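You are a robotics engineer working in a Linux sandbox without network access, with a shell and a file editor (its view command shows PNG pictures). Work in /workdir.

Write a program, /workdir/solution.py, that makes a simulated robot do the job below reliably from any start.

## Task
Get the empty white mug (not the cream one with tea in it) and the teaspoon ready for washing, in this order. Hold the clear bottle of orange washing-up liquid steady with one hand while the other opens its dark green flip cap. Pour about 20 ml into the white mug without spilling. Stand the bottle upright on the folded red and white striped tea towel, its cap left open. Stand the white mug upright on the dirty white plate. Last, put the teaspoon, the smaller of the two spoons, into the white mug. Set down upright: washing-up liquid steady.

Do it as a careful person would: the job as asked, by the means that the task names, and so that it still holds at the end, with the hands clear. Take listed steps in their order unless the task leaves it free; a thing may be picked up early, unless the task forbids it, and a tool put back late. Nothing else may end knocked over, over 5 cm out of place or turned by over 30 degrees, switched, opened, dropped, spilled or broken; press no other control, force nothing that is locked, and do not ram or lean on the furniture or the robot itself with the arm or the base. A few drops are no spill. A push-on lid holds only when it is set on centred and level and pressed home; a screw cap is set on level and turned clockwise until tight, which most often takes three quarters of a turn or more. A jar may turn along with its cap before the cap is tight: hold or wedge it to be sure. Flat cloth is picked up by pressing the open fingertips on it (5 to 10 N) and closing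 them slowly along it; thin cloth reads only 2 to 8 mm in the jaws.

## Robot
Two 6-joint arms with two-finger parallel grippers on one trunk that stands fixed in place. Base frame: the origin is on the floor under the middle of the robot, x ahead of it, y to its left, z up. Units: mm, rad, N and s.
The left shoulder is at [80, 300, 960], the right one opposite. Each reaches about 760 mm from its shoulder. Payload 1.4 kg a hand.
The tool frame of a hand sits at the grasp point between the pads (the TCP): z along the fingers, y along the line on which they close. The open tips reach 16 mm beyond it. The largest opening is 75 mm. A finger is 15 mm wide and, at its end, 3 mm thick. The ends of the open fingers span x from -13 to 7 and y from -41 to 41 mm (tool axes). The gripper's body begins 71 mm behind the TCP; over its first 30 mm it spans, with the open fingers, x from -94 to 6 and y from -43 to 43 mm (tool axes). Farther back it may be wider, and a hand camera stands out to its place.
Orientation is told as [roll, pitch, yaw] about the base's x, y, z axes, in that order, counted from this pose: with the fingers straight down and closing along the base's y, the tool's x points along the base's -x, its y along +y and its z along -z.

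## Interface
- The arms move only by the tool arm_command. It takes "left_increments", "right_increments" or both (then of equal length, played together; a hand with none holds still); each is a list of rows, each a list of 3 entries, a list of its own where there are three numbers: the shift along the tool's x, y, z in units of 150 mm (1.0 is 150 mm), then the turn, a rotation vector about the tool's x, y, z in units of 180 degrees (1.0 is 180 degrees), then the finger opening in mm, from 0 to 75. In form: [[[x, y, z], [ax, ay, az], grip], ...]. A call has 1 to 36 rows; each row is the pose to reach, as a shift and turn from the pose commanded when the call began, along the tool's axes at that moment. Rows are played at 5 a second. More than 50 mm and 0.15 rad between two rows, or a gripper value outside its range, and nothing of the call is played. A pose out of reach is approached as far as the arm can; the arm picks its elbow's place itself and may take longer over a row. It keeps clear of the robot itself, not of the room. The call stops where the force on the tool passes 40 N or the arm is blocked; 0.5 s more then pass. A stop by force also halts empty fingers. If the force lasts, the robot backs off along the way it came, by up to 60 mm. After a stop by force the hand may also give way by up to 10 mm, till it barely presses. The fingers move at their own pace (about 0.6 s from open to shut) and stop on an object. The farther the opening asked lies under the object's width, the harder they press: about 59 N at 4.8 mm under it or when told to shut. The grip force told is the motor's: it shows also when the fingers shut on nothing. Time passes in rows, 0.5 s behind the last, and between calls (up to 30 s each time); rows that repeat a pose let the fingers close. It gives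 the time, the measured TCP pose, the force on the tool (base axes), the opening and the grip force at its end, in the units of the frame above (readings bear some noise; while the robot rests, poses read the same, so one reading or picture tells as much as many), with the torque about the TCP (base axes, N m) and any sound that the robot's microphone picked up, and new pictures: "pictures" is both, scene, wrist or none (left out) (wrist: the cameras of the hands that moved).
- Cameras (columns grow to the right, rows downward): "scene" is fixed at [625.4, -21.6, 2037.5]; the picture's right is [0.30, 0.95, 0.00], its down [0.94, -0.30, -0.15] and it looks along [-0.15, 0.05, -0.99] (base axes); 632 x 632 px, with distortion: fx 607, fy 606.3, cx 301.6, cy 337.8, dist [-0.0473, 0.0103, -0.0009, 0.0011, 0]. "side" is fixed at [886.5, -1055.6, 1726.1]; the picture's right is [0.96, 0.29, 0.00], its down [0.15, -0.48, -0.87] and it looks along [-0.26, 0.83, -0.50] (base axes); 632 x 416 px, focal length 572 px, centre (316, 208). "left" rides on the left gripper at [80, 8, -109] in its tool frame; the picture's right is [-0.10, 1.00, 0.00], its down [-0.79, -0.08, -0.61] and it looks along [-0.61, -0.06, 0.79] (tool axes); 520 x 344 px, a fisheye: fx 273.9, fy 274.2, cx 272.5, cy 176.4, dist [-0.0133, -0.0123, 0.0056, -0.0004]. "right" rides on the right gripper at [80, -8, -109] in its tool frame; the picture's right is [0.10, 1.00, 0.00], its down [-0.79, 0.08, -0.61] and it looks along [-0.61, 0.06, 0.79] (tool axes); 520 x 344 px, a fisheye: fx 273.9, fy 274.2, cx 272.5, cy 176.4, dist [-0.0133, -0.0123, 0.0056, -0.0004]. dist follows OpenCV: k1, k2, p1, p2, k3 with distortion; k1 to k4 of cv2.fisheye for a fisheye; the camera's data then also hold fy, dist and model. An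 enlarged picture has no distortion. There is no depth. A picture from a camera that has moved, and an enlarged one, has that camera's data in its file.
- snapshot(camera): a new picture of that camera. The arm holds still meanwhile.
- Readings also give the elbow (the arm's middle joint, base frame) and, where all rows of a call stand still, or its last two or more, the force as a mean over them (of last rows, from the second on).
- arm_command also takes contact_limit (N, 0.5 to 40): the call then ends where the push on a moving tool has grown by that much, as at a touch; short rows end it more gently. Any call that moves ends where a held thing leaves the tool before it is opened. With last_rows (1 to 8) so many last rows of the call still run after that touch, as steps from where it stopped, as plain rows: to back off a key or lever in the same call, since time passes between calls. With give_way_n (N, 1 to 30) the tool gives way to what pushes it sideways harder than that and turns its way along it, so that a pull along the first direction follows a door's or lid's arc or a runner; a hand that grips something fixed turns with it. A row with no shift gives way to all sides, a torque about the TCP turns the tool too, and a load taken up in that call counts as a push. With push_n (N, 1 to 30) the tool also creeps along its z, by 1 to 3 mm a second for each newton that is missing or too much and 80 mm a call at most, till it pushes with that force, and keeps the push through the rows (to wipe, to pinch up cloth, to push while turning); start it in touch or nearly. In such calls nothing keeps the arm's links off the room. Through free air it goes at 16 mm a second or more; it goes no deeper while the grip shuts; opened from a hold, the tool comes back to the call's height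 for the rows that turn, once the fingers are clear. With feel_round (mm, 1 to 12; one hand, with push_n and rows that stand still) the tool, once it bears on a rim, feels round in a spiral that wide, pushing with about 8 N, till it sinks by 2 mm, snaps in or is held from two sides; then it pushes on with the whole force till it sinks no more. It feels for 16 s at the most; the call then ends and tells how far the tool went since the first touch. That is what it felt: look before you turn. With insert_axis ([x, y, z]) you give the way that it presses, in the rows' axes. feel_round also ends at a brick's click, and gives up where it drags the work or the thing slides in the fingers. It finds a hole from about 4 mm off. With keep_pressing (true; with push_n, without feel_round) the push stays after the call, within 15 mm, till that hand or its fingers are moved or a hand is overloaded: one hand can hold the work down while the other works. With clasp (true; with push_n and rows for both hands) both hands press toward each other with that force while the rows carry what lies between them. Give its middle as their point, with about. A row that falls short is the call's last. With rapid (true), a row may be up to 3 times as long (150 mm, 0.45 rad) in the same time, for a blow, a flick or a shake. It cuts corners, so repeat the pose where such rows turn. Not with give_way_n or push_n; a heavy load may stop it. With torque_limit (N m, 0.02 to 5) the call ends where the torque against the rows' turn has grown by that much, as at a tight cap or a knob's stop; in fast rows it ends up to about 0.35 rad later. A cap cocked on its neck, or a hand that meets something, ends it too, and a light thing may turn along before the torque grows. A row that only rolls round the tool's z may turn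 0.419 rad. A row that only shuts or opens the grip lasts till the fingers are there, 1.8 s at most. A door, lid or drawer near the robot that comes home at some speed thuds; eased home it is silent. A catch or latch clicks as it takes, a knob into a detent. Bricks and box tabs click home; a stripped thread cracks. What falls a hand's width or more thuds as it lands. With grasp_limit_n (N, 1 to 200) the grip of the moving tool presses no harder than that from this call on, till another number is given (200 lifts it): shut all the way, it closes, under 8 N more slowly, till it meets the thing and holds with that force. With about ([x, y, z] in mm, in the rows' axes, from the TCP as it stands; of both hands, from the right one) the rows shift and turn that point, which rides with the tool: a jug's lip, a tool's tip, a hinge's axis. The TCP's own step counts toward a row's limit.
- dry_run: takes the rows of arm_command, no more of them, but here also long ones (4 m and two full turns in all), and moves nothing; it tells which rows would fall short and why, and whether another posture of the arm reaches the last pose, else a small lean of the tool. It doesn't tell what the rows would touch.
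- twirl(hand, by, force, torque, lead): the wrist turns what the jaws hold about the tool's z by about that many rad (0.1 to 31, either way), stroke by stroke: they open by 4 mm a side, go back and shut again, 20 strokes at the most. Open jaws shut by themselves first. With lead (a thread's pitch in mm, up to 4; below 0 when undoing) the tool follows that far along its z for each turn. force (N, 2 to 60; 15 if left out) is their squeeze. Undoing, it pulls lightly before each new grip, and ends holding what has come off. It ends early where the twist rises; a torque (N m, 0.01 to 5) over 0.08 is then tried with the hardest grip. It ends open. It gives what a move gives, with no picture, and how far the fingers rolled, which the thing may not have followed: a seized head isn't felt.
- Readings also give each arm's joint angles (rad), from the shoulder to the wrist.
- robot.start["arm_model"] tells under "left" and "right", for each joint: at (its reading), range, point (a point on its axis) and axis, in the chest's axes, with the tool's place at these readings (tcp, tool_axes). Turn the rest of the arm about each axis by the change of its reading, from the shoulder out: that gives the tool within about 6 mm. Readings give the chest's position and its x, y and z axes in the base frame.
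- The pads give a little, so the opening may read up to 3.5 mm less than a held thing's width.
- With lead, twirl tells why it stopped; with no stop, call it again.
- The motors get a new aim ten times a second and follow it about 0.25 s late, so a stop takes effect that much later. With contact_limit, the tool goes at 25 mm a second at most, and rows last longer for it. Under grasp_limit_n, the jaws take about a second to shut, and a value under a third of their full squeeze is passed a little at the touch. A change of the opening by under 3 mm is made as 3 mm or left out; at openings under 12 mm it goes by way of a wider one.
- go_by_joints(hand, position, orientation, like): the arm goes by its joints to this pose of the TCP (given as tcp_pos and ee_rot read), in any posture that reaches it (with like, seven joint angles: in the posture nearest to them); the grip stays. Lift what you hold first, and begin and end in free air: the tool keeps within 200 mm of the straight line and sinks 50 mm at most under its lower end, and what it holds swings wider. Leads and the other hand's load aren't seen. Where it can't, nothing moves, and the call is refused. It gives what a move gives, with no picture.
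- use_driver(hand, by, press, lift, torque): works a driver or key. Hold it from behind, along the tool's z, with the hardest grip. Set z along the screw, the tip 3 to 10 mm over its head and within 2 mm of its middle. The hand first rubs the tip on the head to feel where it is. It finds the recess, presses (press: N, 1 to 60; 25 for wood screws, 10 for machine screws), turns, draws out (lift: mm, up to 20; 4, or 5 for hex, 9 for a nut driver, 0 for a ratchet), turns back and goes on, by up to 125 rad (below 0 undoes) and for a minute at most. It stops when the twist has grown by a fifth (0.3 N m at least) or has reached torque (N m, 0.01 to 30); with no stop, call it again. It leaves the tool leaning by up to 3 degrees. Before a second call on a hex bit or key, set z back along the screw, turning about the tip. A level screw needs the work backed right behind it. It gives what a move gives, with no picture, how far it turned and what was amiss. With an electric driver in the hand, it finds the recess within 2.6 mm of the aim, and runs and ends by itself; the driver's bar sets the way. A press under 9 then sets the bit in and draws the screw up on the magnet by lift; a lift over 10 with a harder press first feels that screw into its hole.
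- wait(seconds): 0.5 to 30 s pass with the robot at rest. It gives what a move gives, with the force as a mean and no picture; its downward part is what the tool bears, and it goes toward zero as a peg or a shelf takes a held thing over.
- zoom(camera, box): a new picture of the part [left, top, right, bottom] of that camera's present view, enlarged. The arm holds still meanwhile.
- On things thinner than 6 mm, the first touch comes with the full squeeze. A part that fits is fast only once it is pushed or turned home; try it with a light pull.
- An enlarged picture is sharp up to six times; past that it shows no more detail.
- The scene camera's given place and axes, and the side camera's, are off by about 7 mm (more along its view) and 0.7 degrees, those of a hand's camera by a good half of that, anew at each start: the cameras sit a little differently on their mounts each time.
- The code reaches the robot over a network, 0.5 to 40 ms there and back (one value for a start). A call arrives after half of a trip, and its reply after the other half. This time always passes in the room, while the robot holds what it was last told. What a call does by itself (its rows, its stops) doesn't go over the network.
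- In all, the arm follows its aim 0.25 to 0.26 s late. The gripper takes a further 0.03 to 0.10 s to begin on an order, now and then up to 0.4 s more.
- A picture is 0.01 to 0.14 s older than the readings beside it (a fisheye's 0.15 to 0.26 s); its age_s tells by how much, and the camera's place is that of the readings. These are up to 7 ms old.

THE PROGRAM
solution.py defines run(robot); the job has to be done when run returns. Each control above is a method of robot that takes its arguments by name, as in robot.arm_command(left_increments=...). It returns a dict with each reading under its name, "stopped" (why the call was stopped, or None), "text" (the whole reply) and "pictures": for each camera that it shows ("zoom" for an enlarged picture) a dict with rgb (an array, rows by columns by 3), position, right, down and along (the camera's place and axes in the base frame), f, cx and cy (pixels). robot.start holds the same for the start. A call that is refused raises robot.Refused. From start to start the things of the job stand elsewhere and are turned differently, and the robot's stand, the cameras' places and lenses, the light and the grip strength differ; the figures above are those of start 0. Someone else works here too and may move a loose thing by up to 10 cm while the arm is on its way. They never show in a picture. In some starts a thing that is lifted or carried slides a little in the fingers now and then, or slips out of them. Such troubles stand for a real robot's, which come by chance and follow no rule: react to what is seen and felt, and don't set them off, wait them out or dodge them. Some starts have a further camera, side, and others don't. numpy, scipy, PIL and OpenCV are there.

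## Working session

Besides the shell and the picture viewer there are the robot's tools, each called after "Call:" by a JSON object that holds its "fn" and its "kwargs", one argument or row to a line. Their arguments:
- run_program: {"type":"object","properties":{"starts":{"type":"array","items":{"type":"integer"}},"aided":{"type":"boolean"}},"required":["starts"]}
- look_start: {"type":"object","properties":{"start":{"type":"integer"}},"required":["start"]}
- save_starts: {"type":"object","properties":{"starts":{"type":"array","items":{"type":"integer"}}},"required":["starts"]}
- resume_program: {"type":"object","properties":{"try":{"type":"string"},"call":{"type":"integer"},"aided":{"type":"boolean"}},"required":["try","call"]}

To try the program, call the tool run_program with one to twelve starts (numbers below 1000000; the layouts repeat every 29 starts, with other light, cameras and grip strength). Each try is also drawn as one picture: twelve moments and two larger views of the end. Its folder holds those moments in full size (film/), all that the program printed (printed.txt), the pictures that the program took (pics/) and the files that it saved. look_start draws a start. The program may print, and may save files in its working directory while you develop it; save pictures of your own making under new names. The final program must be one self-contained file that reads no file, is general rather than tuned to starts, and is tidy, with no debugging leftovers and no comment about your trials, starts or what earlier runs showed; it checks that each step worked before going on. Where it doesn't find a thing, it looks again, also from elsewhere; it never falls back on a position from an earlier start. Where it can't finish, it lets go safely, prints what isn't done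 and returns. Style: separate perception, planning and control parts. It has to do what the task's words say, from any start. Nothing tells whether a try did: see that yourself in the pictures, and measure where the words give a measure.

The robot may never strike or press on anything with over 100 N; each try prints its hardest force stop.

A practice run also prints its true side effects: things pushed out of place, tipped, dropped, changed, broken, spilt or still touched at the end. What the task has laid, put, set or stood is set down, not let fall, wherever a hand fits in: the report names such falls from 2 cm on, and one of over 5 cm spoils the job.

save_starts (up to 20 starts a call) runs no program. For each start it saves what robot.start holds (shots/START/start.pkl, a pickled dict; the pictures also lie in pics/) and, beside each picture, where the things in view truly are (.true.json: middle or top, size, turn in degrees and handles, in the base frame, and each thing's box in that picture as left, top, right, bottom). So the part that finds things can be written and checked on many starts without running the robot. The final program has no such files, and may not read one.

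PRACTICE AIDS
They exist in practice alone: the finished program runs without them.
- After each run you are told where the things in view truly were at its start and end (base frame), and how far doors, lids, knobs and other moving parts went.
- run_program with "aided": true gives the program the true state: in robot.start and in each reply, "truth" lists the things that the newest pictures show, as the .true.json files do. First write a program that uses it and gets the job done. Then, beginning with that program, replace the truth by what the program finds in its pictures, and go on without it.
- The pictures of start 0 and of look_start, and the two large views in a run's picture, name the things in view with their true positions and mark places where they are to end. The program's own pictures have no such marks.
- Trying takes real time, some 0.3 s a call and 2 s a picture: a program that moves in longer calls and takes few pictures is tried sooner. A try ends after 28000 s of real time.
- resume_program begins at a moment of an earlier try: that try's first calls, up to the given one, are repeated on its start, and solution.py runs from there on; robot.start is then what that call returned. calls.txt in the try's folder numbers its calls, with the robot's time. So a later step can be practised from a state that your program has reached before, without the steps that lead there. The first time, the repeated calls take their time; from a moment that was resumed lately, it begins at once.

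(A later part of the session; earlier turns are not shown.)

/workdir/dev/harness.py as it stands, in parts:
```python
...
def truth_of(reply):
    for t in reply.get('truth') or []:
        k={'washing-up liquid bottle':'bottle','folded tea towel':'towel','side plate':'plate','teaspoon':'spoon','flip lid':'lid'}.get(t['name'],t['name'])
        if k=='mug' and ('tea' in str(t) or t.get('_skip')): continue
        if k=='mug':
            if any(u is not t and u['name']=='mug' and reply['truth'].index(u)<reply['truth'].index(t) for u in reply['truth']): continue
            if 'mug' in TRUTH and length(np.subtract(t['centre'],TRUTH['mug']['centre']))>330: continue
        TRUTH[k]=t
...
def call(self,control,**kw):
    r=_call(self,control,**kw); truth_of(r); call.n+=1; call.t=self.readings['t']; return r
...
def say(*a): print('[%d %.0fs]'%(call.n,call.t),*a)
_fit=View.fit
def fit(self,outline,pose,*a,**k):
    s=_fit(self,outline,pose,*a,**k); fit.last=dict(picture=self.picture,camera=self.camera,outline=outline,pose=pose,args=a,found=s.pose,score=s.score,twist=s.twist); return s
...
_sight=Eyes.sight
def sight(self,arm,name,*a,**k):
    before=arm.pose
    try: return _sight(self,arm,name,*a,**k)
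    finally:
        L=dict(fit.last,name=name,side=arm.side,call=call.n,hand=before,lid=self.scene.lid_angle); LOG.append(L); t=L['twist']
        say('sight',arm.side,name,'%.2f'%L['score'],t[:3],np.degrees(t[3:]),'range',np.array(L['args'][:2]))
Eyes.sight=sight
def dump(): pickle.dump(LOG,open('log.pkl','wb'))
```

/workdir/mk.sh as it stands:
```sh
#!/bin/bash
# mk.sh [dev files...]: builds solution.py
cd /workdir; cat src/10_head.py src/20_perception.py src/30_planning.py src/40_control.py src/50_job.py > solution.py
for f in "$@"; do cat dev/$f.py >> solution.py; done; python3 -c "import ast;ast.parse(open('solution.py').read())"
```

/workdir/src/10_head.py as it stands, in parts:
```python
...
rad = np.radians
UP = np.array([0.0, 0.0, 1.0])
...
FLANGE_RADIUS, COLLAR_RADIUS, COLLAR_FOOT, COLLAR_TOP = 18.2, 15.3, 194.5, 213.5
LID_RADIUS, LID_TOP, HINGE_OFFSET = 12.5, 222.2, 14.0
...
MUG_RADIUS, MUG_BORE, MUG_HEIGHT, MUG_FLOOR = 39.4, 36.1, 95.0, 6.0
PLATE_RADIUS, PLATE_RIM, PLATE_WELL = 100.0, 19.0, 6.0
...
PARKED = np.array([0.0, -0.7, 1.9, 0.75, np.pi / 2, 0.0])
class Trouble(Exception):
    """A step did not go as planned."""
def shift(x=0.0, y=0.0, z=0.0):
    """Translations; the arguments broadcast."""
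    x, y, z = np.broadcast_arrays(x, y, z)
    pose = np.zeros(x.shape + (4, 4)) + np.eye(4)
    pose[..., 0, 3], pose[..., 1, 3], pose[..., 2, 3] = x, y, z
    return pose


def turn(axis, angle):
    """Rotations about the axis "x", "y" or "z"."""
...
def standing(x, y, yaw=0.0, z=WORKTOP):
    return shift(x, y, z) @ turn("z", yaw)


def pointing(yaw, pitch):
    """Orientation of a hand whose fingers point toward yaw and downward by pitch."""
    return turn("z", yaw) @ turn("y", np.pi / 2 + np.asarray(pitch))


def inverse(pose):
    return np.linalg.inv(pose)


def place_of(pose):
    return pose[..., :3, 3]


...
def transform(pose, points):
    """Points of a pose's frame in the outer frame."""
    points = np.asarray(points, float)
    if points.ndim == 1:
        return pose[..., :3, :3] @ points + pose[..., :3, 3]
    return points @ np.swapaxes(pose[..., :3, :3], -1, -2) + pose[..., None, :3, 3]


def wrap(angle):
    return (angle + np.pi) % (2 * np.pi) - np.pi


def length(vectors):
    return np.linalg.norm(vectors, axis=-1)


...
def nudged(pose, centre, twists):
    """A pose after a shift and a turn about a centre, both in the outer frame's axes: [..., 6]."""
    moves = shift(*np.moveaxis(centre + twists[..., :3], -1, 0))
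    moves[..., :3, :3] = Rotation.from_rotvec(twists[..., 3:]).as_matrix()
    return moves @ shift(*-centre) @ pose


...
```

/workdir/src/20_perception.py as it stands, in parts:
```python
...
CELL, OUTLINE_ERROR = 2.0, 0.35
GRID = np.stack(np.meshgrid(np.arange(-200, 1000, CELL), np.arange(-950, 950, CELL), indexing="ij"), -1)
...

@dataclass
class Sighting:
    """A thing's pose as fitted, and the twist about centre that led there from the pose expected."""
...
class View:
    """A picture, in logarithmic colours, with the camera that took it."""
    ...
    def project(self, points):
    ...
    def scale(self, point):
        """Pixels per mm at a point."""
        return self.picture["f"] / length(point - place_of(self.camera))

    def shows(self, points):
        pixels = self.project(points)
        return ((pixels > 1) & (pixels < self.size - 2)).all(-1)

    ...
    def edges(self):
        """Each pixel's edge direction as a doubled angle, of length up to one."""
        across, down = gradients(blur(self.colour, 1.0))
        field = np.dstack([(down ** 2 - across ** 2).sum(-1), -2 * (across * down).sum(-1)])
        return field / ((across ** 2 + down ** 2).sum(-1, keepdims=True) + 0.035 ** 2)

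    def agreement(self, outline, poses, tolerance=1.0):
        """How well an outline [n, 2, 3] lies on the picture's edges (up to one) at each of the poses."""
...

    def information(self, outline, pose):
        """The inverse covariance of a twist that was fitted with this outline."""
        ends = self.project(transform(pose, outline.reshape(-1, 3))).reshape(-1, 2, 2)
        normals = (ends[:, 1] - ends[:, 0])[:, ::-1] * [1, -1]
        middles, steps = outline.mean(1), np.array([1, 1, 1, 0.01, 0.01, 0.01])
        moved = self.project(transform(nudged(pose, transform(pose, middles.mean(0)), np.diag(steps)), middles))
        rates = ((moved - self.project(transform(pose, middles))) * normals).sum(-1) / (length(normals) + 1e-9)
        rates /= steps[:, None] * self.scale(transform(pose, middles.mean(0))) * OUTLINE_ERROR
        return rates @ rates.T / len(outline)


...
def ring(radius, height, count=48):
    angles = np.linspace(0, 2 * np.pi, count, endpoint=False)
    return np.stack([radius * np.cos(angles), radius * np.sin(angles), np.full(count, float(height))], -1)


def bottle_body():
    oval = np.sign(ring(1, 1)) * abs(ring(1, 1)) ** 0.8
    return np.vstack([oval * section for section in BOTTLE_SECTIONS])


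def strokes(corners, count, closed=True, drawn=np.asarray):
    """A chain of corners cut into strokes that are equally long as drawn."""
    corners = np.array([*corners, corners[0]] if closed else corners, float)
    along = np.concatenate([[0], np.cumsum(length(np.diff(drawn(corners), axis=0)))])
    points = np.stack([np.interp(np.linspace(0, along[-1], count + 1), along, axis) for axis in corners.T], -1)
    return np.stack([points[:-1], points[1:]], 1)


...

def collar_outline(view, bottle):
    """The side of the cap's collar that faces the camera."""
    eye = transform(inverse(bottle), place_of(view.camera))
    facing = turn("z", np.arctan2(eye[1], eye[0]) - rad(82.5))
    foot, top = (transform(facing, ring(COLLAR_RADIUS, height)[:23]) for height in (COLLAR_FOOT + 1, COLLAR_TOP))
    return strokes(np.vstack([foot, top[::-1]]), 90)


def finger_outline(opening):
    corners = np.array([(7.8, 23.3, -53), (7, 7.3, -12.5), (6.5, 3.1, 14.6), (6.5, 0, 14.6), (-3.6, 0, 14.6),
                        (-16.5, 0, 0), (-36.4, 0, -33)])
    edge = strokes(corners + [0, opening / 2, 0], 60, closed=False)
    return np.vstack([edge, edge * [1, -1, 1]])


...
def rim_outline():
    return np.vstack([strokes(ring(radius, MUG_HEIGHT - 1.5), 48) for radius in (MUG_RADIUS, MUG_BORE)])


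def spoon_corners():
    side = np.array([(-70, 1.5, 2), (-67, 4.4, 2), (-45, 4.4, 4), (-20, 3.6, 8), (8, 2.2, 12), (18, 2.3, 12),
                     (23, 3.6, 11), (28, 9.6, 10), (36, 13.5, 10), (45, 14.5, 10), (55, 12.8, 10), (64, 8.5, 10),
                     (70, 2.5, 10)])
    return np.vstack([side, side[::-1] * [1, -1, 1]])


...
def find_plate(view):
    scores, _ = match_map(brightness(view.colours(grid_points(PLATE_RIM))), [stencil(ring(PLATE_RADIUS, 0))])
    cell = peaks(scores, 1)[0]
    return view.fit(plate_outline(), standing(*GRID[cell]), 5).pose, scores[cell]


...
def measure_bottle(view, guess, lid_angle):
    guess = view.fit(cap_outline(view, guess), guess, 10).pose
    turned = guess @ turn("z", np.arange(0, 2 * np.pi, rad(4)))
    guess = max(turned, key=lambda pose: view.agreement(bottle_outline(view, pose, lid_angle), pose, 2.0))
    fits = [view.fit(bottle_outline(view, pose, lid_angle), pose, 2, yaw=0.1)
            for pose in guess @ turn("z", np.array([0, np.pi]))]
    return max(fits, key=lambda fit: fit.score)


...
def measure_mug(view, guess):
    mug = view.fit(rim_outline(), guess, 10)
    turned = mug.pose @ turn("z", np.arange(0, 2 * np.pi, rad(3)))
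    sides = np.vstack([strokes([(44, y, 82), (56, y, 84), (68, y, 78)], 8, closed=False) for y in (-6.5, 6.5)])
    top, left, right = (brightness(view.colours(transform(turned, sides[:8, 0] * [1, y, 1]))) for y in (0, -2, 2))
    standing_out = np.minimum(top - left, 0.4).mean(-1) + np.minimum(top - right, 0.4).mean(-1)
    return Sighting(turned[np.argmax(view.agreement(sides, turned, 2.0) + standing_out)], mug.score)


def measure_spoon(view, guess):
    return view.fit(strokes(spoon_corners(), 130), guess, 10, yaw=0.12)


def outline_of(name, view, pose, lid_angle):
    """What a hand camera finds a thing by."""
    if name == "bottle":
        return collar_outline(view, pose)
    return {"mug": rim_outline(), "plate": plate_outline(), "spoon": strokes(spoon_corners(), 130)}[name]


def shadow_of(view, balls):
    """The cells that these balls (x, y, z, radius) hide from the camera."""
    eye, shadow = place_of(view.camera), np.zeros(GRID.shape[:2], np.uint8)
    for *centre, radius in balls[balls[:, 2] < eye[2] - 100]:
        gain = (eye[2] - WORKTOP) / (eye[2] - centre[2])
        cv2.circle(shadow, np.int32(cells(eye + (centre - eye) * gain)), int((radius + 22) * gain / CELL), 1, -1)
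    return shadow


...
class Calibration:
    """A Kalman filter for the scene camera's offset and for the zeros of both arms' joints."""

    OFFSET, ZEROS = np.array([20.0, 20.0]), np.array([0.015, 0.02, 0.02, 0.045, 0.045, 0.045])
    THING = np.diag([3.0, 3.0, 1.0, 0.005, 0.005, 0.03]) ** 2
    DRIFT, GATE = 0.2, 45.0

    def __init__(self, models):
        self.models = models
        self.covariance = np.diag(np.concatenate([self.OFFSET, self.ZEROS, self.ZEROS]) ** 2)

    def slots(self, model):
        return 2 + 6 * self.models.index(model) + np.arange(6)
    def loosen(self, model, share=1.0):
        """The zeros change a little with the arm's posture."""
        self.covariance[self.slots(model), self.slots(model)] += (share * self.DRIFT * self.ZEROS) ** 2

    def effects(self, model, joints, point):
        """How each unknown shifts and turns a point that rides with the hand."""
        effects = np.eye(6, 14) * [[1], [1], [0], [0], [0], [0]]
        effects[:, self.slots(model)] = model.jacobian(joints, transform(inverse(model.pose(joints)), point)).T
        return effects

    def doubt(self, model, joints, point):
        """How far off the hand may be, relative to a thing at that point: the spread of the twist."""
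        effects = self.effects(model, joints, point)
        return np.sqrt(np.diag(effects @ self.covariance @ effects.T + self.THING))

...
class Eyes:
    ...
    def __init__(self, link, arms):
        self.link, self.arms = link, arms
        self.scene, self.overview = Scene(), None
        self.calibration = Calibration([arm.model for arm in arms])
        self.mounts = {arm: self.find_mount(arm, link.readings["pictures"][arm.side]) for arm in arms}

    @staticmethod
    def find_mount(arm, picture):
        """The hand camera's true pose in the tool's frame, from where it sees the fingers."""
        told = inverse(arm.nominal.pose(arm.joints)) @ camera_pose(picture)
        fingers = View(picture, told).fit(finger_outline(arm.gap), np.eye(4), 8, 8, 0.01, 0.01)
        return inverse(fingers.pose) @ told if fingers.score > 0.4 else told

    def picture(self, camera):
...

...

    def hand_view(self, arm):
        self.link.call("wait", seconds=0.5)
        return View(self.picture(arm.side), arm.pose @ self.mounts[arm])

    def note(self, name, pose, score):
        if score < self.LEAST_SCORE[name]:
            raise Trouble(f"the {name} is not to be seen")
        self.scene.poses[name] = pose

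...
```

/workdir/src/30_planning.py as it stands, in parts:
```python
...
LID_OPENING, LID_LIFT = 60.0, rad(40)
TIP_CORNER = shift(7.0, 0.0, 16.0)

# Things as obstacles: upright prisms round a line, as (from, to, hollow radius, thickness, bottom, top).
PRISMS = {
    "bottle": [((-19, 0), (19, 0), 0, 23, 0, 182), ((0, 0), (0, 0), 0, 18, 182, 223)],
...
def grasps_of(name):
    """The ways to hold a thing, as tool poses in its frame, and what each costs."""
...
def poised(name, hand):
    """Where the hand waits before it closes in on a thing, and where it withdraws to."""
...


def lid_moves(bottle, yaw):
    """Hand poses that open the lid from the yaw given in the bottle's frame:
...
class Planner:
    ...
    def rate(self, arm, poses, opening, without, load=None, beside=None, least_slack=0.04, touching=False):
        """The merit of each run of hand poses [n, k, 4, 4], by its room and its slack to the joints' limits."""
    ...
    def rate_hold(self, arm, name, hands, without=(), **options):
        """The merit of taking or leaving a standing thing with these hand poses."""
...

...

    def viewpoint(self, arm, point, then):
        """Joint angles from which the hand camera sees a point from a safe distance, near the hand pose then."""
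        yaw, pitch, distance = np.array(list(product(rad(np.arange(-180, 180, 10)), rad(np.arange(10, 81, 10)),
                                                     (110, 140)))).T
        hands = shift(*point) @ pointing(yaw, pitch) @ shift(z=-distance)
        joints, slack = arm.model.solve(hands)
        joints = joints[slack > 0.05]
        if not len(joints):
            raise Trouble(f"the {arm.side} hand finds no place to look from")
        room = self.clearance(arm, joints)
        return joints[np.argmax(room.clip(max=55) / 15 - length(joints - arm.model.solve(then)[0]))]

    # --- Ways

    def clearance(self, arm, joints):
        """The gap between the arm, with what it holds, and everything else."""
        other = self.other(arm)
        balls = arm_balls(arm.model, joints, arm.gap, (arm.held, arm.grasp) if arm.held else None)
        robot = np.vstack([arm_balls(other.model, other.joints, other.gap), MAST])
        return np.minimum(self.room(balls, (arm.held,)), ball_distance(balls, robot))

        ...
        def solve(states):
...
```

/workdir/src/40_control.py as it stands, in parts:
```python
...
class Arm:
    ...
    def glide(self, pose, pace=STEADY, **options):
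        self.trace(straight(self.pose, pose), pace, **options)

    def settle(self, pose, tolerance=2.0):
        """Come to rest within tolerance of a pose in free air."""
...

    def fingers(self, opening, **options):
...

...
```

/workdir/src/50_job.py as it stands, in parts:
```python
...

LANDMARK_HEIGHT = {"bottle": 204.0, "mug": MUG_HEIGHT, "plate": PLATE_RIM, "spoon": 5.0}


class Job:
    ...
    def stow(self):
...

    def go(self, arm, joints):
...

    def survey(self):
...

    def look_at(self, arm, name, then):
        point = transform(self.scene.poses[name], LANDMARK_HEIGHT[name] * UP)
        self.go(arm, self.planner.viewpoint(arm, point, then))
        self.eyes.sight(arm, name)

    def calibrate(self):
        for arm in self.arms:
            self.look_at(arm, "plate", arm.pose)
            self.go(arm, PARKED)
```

View /workdir/view/a.png

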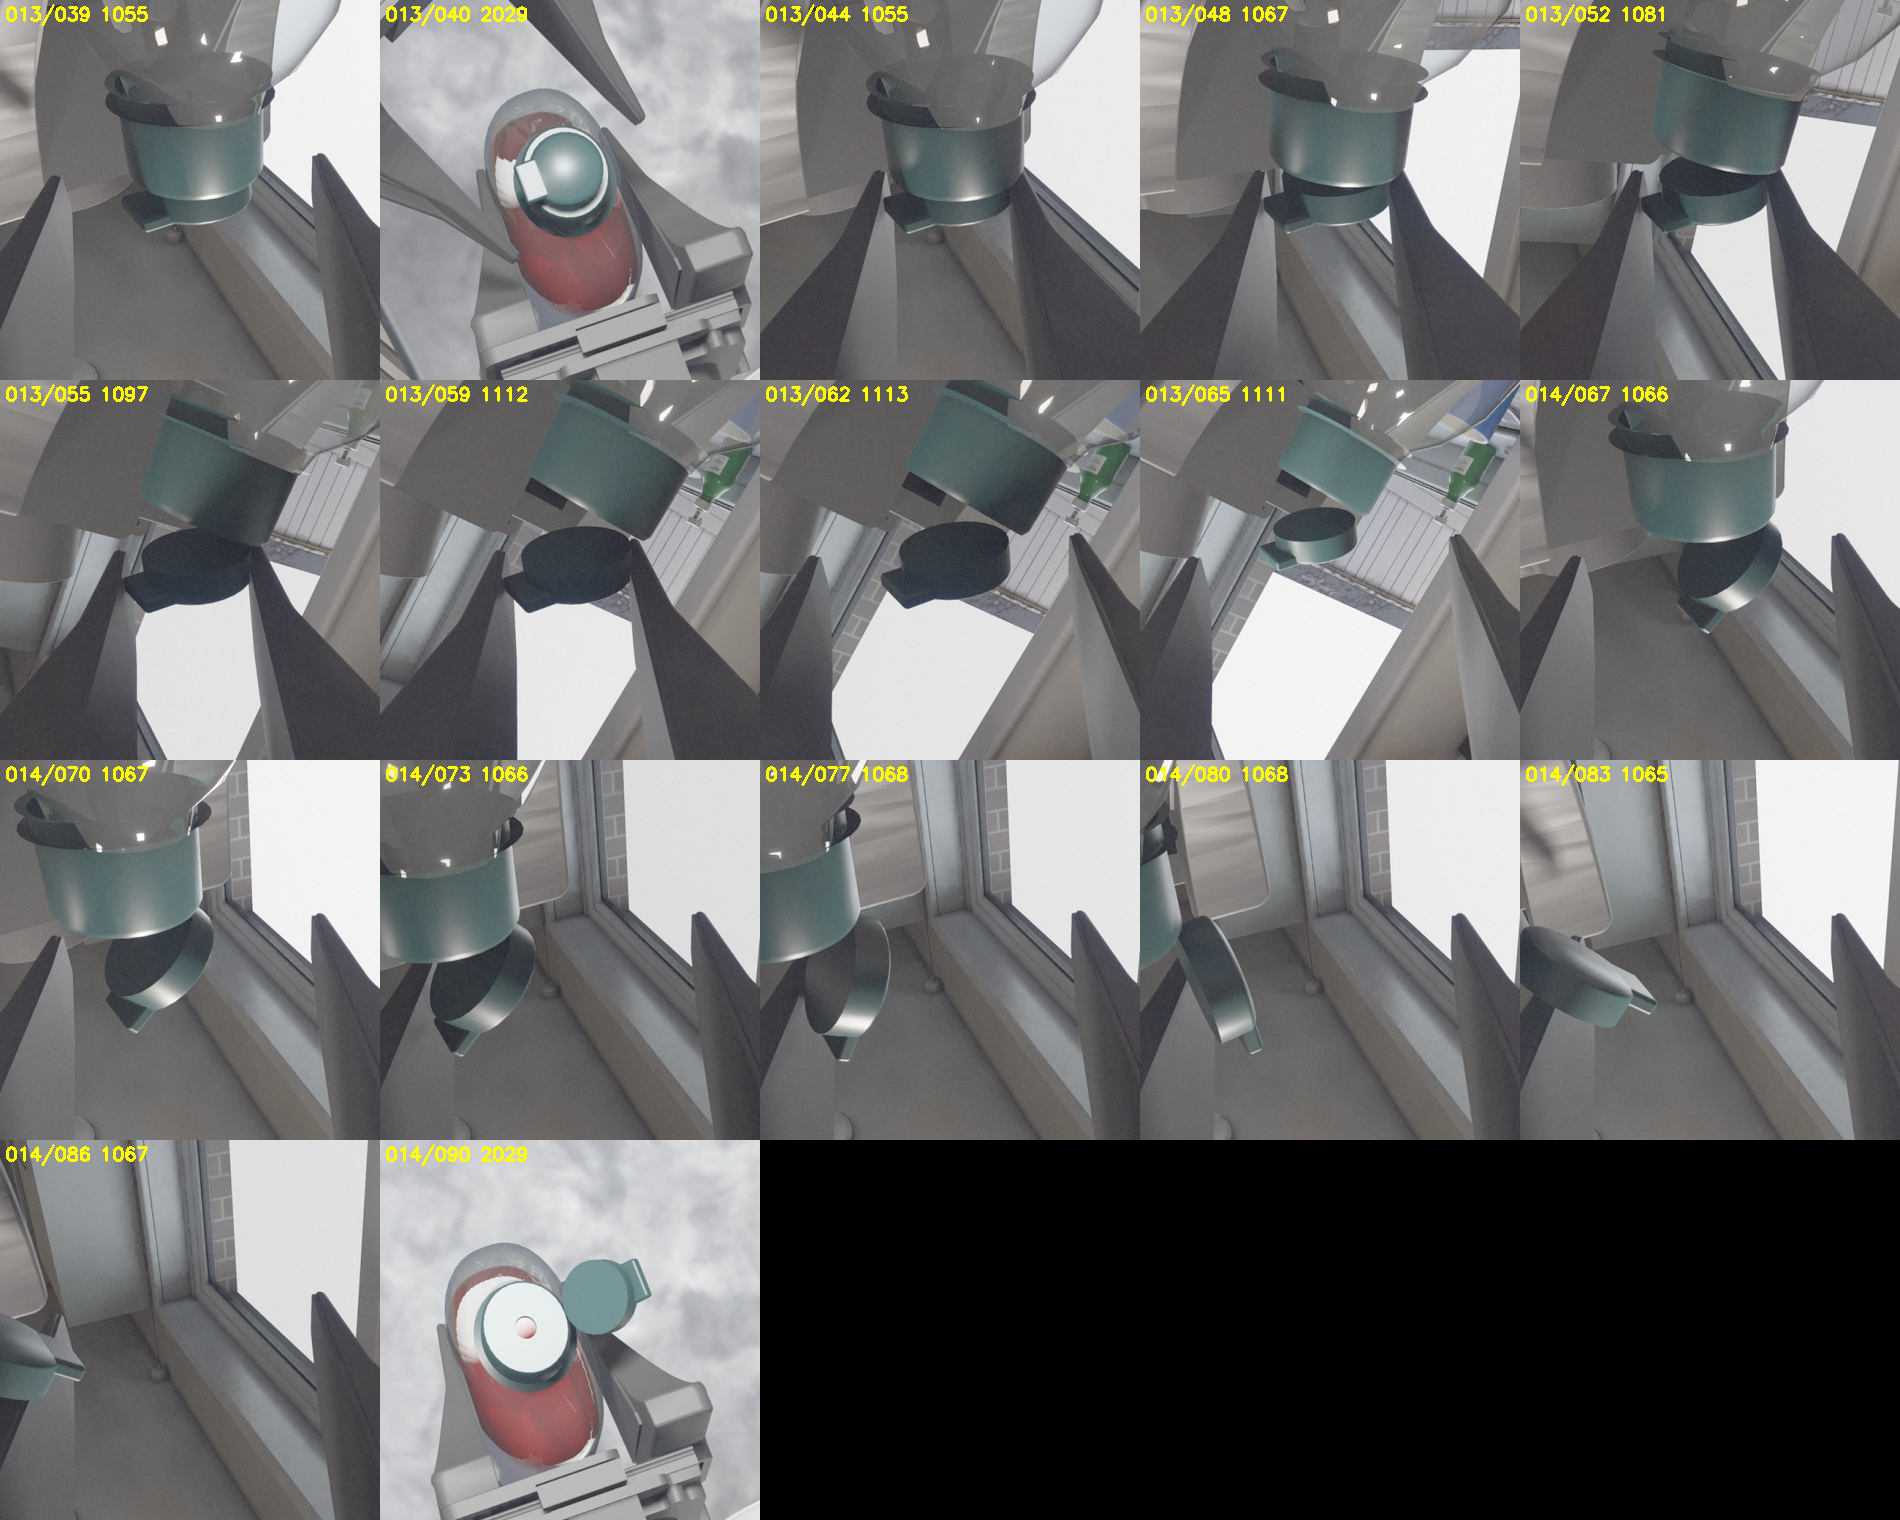

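```bash
cd /workdir && export PYTHONPATH=$PYTHONPATH:.; python3 - <<'EOF'
s=open('src/20_perception.py').read()
old=s[s.index('    def fit(self'):s.index('    def information')]
new='''    def fit(self, outline, pose, covariance):
        """Shift and turn a thing, whose twist has this covariance, till its outline lies on the edges."""
        random, draws, reach = np.random.default_rng(0), np.zeros((1, 6)), 1.4
        root, centre = np.linalg.cholesky(covariance).T, middle_of(outline, pose)
        tolerance = self.scale(centre) * np.sqrt(covariance.diagonal().max()) / 4
        for count, shrink in [(4000, 0.4)] + [(500, 0.66)] * 10:
            draws = np.vstack([draws, random.choice(draws, count) + random.normal(0, reach, (count, 6))])
            merits = self.agreement(outline, nudged(pose, centre, draws @ root), max(tolerance, 1.0))
            draws = draws[np.argsort(0.003 * (draws ** 2).sum(-1) - merits)[:25]]
            reach, tolerance = reach * shrink, tolerance * 0.7
        found = nudged(pose, centre, draws[0] @ root)
        return Sighting(found, float(self.agreement(outline, found)), centre, draws[0] @ root,
                        self.information(outline, found))

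'''
s=s.replace(old,new)
old=s[s.index('        middles, steps = '):s.index('        return rates @ rates.T')]
new='''        middles, centre, steps = outline.mean(1), middle_of(outline, pose), np.array([1, 1, 1, 0.01, 0.01, 0.01])
        moves = self.project(transform(nudged(pose, centre, np.diag(steps)), middles)) - ends.mean(1)
        rates = (moves * normals).sum(-1) / (length(normals) + 1e-9)
        rates /= steps[:, None] * self.scale(centre) * OUTLINE_ERROR
'''
s=s.replace(old,new)
s=s.replace('''@dataclass
class Sighting:''','''def middle_of(outline, pose):
    return transform(pose, outline.mean((0, 1)))


def spread(sideways, upward=0.0, yaw=0.0, tilt=0.0):
    """The covariance of a twist."""
    return np.diag(np.maximum([sideways, sideways, upward, tilt, tilt, yaw], 1e-6) ** 2)


@dataclass
class Sighting:''')
s=s.replace("standing(*GRID[cell]), 5)","standing(*GRID[cell]), spread(3))")
s=s.replace("guess, 10).pose","guess, spread(5)).pose").replace("pose, 2, yaw=0.1)","pose, spread(1, yaw=0.05))").replace("view.fit(rim_outline(), guess, 10)","view.fit(rim_outline(), guess, spread(5))").replace("guess, 10, yaw=0.12)","guess, spread(5, yaw=0.06))").replace("np.eye(4), 8, 8, 0.01, 0.01)","np.eye(4), spread(4, 4, 0.007, 0.007))")
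old=s[s.index('def collar_outline'):s.index('def finger_outline')]
new='''def cap_side_outline(view, bottle):
    """The collar as seen from the side or from below."""
    eye = transform(inverse(bottle), place_of(view.camera))
    facing = turn("z", np.arctan2(eye[1], eye[0]) - rad(82.5))
    foot, top = (transform(facing, ring(COLLAR_RADIUS, height)[:23]) for height in (COLLAR_FOOT + 3.5, COLLAR_TOP))
    return np.vstack([strokes(np.vstack([foot, top[::-1]]), 72), strokes(ring(FLANGE_RADIUS, COLLAR_FOOT - 1), 36)])


def lid_side_outline(view, bottle):
    """The shut lid as seen from the side or from below."""
    eye = transform(inverse(bottle), place_of(view.camera))
    top = transform(turn("z", np.arctan2(eye[1], eye[0]) - rad(82.5)), ring(LID_RADIUS, LID_TOP - 1.2)[:23])
    return strokes([top[0] - 5 * UP, *top, top[-1] - 5 * UP], 36, closed=False)


def flank_outline(view, bottle):
    """The two edges of the bottle's body as seen from the side."""
    eye, section = transform(inverse(bottle), place_of(view.camera)), bottle_body()[:48]
    bearings = wrap(np.arctan2(*(section - eye).T[1::-1]) - np.arctan2(-eye[1], -eye[0]))
    return np.vstack([strokes([section[edge] + 6 * UP, section[edge] + 156 * UP], 60, closed=False)
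                      for edge in (bearings.argmin(), bearings.argmax())])


'''
s=s.replace(old,new)
old=s[s.index('def outline_of'):s.index('def shadow_of')]
new='''def outline_of(part, view, pose):
    """What a hand's camera finds a thing, or the bottle's shut cap, by."""
    outline = {"bottle": lambda: np.vstack([flank_outline(view, pose), cap_side_outline(view, pose)[::2]]),
               "cap": lambda: np.vstack([cap_side_outline(view, pose), lid_side_outline(view, pose)]),
               "mug": rim_outline, "plate": plate_outline, "spoon": lambda: strokes(spoon_corners(), 130)}[part]()
    return outline[view.shows(transform(pose, outline[:, 0]))]


'''
s=s.replace(old,new)
s=s.replace('''        """How far off the hand may be, relative to a thing at that point: the spread of the twist."""''','''        """The covariance of the twist by which a thing at that point may seem to be off."""''')
s=s.replace("        return np.sqrt(np.diag(effects @ self.covariance @ effects.T + self.THING))","        return effects @ self.covariance @ effects.T + self.THING")
s=s.replace("THING = np.diag([3.0, 3.0, 1.0, 0.005, 0.005, 0.03]) ** 2","THING = spread(3.0, 1.0, 0.03, 0.005)")
old=s[s.index('    def hand_view'):s.index('    def note')]
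new='''    def hand_view(self, arm, point=None):
        """What a hand's camera sees once the arm is at rest; enlarged round a point if one is given."""
        self.link.call("wait", seconds=0.5)
        camera = arm.pose @ self.mounts[arm]
        if point is None:
            return View(self.picture(arm.side), camera)
        box = View(self.lenses[arm], camera).box(point, 42)
        return View(self.link.call("zoom", camera=arm.side, box=box)["pictures"]["zoom"], camera)

'''
s=s.replace(old,new)
s=s.replace('''        self.mounts = {arm: self.find_mount(arm, link.readings["pictures"][arm.side]) for arm in arms}
''','''        self.lenses = {arm: link.readings["pictures"][arm.side] for arm in arms}
        self.mounts = {arm: self.find_mount(arm, self.lenses[arm]) for arm in arms}
''')
old=s[s.index('    def sight(self'):]
new='''    def sight(self, arm, part):
        """Look at a standing thing with a hand's camera, and bring hand and thing into agreement."""
        name = "bottle" if part == "cap" else part
        pose = self.scene.poses[name]
        view = self.hand_view(arm, transform(pose, 207 * UP) if part == "cap" else None)
        outline = outline_of(part, view, pose)
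        self.calibration.loosen(arm.model)
        seen = view.fit(outline, pose, self.calibration.doubt(arm.model, arm.joints, middle_of(outline, pose)))
        error = self.calibration.learn(arm.model, arm.joints, seen) if seen.score > 0.3 else None
        if error is None:
            raise Trouble(f"the {arm.side} hand does not see the {part} where it was")
        self.scene.poses[name] = nudged(pose, seen.centre, error * [1, 1, 1, 0, 0, 1])


'''
s=s.replace(old,new)
open('src/20_perception.py','w').write(s)

s=open('src/30_planning.py').read()
old=s[s.index('    def viewpoint'):s.index('    # --- Ways')]
new='''    def viewpoint(self, arm, name, then):
        """Joint angles from which the hand's camera sees a thing from a safe distance, near the hand pose then."""
        height, best_pitch = VIEWS[name]
        yaw, pitch, distance = np.array(list(product(rad(np.arange(-180, 180, 10)), rad(np.arange(-20, 21, 10)),
                                                     (110, 150, 200)))).T
        hands = shift(*transform(self.scene.poses[name], height * UP)) @ pointing(yaw, best_pitch + pitch)
        joints, slack = arm.model.solve(hands @ shift(z=-distance))
        joints, costs = joints[slack > 0.05], (4 * abs(pitch) + distance / 150)[slack > 0.05]
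        if not len(joints):
            raise Trouble(f"the {arm.side} hand finds no place to look at the {name} from")
        costs += length(joints - arm.model.solve(then)[0]) - self.clearance(arm, joints).clip(max=55) / 10
        return joints[np.argmin(costs)]

'''
s=s.replace(old,new)
s=s.replace('''TIP_CORNER = shift(7.0, 0.0, 16.0)
''','''TIP_CORNER = shift(7.0, 0.0, 16.0)
# The height that a hand aims at to look at a thing, and its pitch then.
VIEWS = {"bottle": (165, rad(20)), "mug": (MUG_HEIGHT, rad(58)), "plate": (PLATE_RIM, rad(62)), "spoon": (5, rad(65))}
''')
open('src/30_planning.py','w').write(s)
s=open('src/50_job.py').read()
old=s[s.index('    def look_at'):]
new='''    def look_at(self, arm, name, then):
        self.go(arm, self.planner.viewpoint(arm, name, then))
        self.eyes.sight(arm, name)

    def calibrate(self):
        for arm in self.arms:
            nearest = min(("plate", "mug"), key=lambda name: length(place_of(self.scene.poses[name]) - arm.model.origin))
            self.look_at(arm, nearest, arm.pose)
            self.go(arm, PARKED)
'''
s=s.replace(old,new).replace('LANDMARK_HEIGHT = {"bottle": 204.0, "mug": MUG_HEIGHT, "plate": PLATE_RIM, "spoon": 5.0}\n\n','')
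open('src/50_job.py','w').write(s)
s=open('dev/harness.py').read()
s=s.replace(",'range',np.array(L['args'][:2]))",",'sd',np.sqrt(L['args'][0].diagonal()[:3]),'chi %.0f'%learn.chi)")
s+='''_learn=Calibration.learn
def learn(self,model,joints,s,*a,**k):
    S=self.doubt(model,joints,s.centre); learn.chi=s.twist@np.linalg.solve(np.eye(6)+s.information@S,s.information)@s.twist
    return _learn(self,model,joints,s,*a,**k)
learn.chi=-1; Calibration.learn=learn
'''
open('dev/harness.py','w').write(s)
EOF
cat > dev/c2.py <<'EOF'
def run(robot):
    truth_of(robot.start); j=Job(robot); j.stow(); j.survey(); P=j.planner
    def S(f):
        try: f()
        except Trouble as t: say(t)
    S(j.calibrate)
    try:
        name='bottle'; G,C=grasps_of(name)
        arm,g,m=max(((a,g,m) for a in j.arms for g,m in zip(G,P.rate_hold(a,name,j.scene.poses[name]@G)-C)),key=lambda t:t[2])
        S(lambda:j.look_at(arm,name,j.scene.poses[name]@g))
        j.go(arm,arm.model.solve(poised(name,j.scene.poses[name]@g))[0]); S(lambda:j.eyes.sight(arm,name))
        arm.settle(poised(name,j.scene.poses[name]@g)); arm.glide(j.scene.poses[name]@g); S(lambda:j.eyes.sight(arm,name)); arm.glide(poised(name,j.scene.poses[name]@g))
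        j.go(arm,PARKED)
        for arm in j.arms:
            Y=rad(np.arange(0,360,10)); M=lid_moves(j.scene.poses[name]@turn('z',0*Y),Y); m=P.rate(arm,M[:,:2],60,('bottle',))-2*np.sin(Y)**2; y=Y[m.argmax()]; arm.fingers(60)
            mv=lambda k:lid_moves(j.scene.poses[name],y)[k]
            S(lambda:j.look_at(arm,name,mv(0)))
            j.go(arm,arm.model.solve(mv(0))[0]); S(lambda:j.eyes.sight(arm,'cap')); arm.settle(mv(0)); arm.glide(mv(1)); S(lambda:j.eyes.sight(arm,'cap')); arm.glide(mv(0)); j.go(arm,PARKED)
    except Trouble as t: say(t)
    say([a.model.zero*57.3 for a in j.arms],j.arms[0].model.offset, place_of(j.scene.poses['plate'])-TRUTH['plate']['centre'])
    dump()
EOF
./mk.sh harness c2
```

```text
(no output)
```

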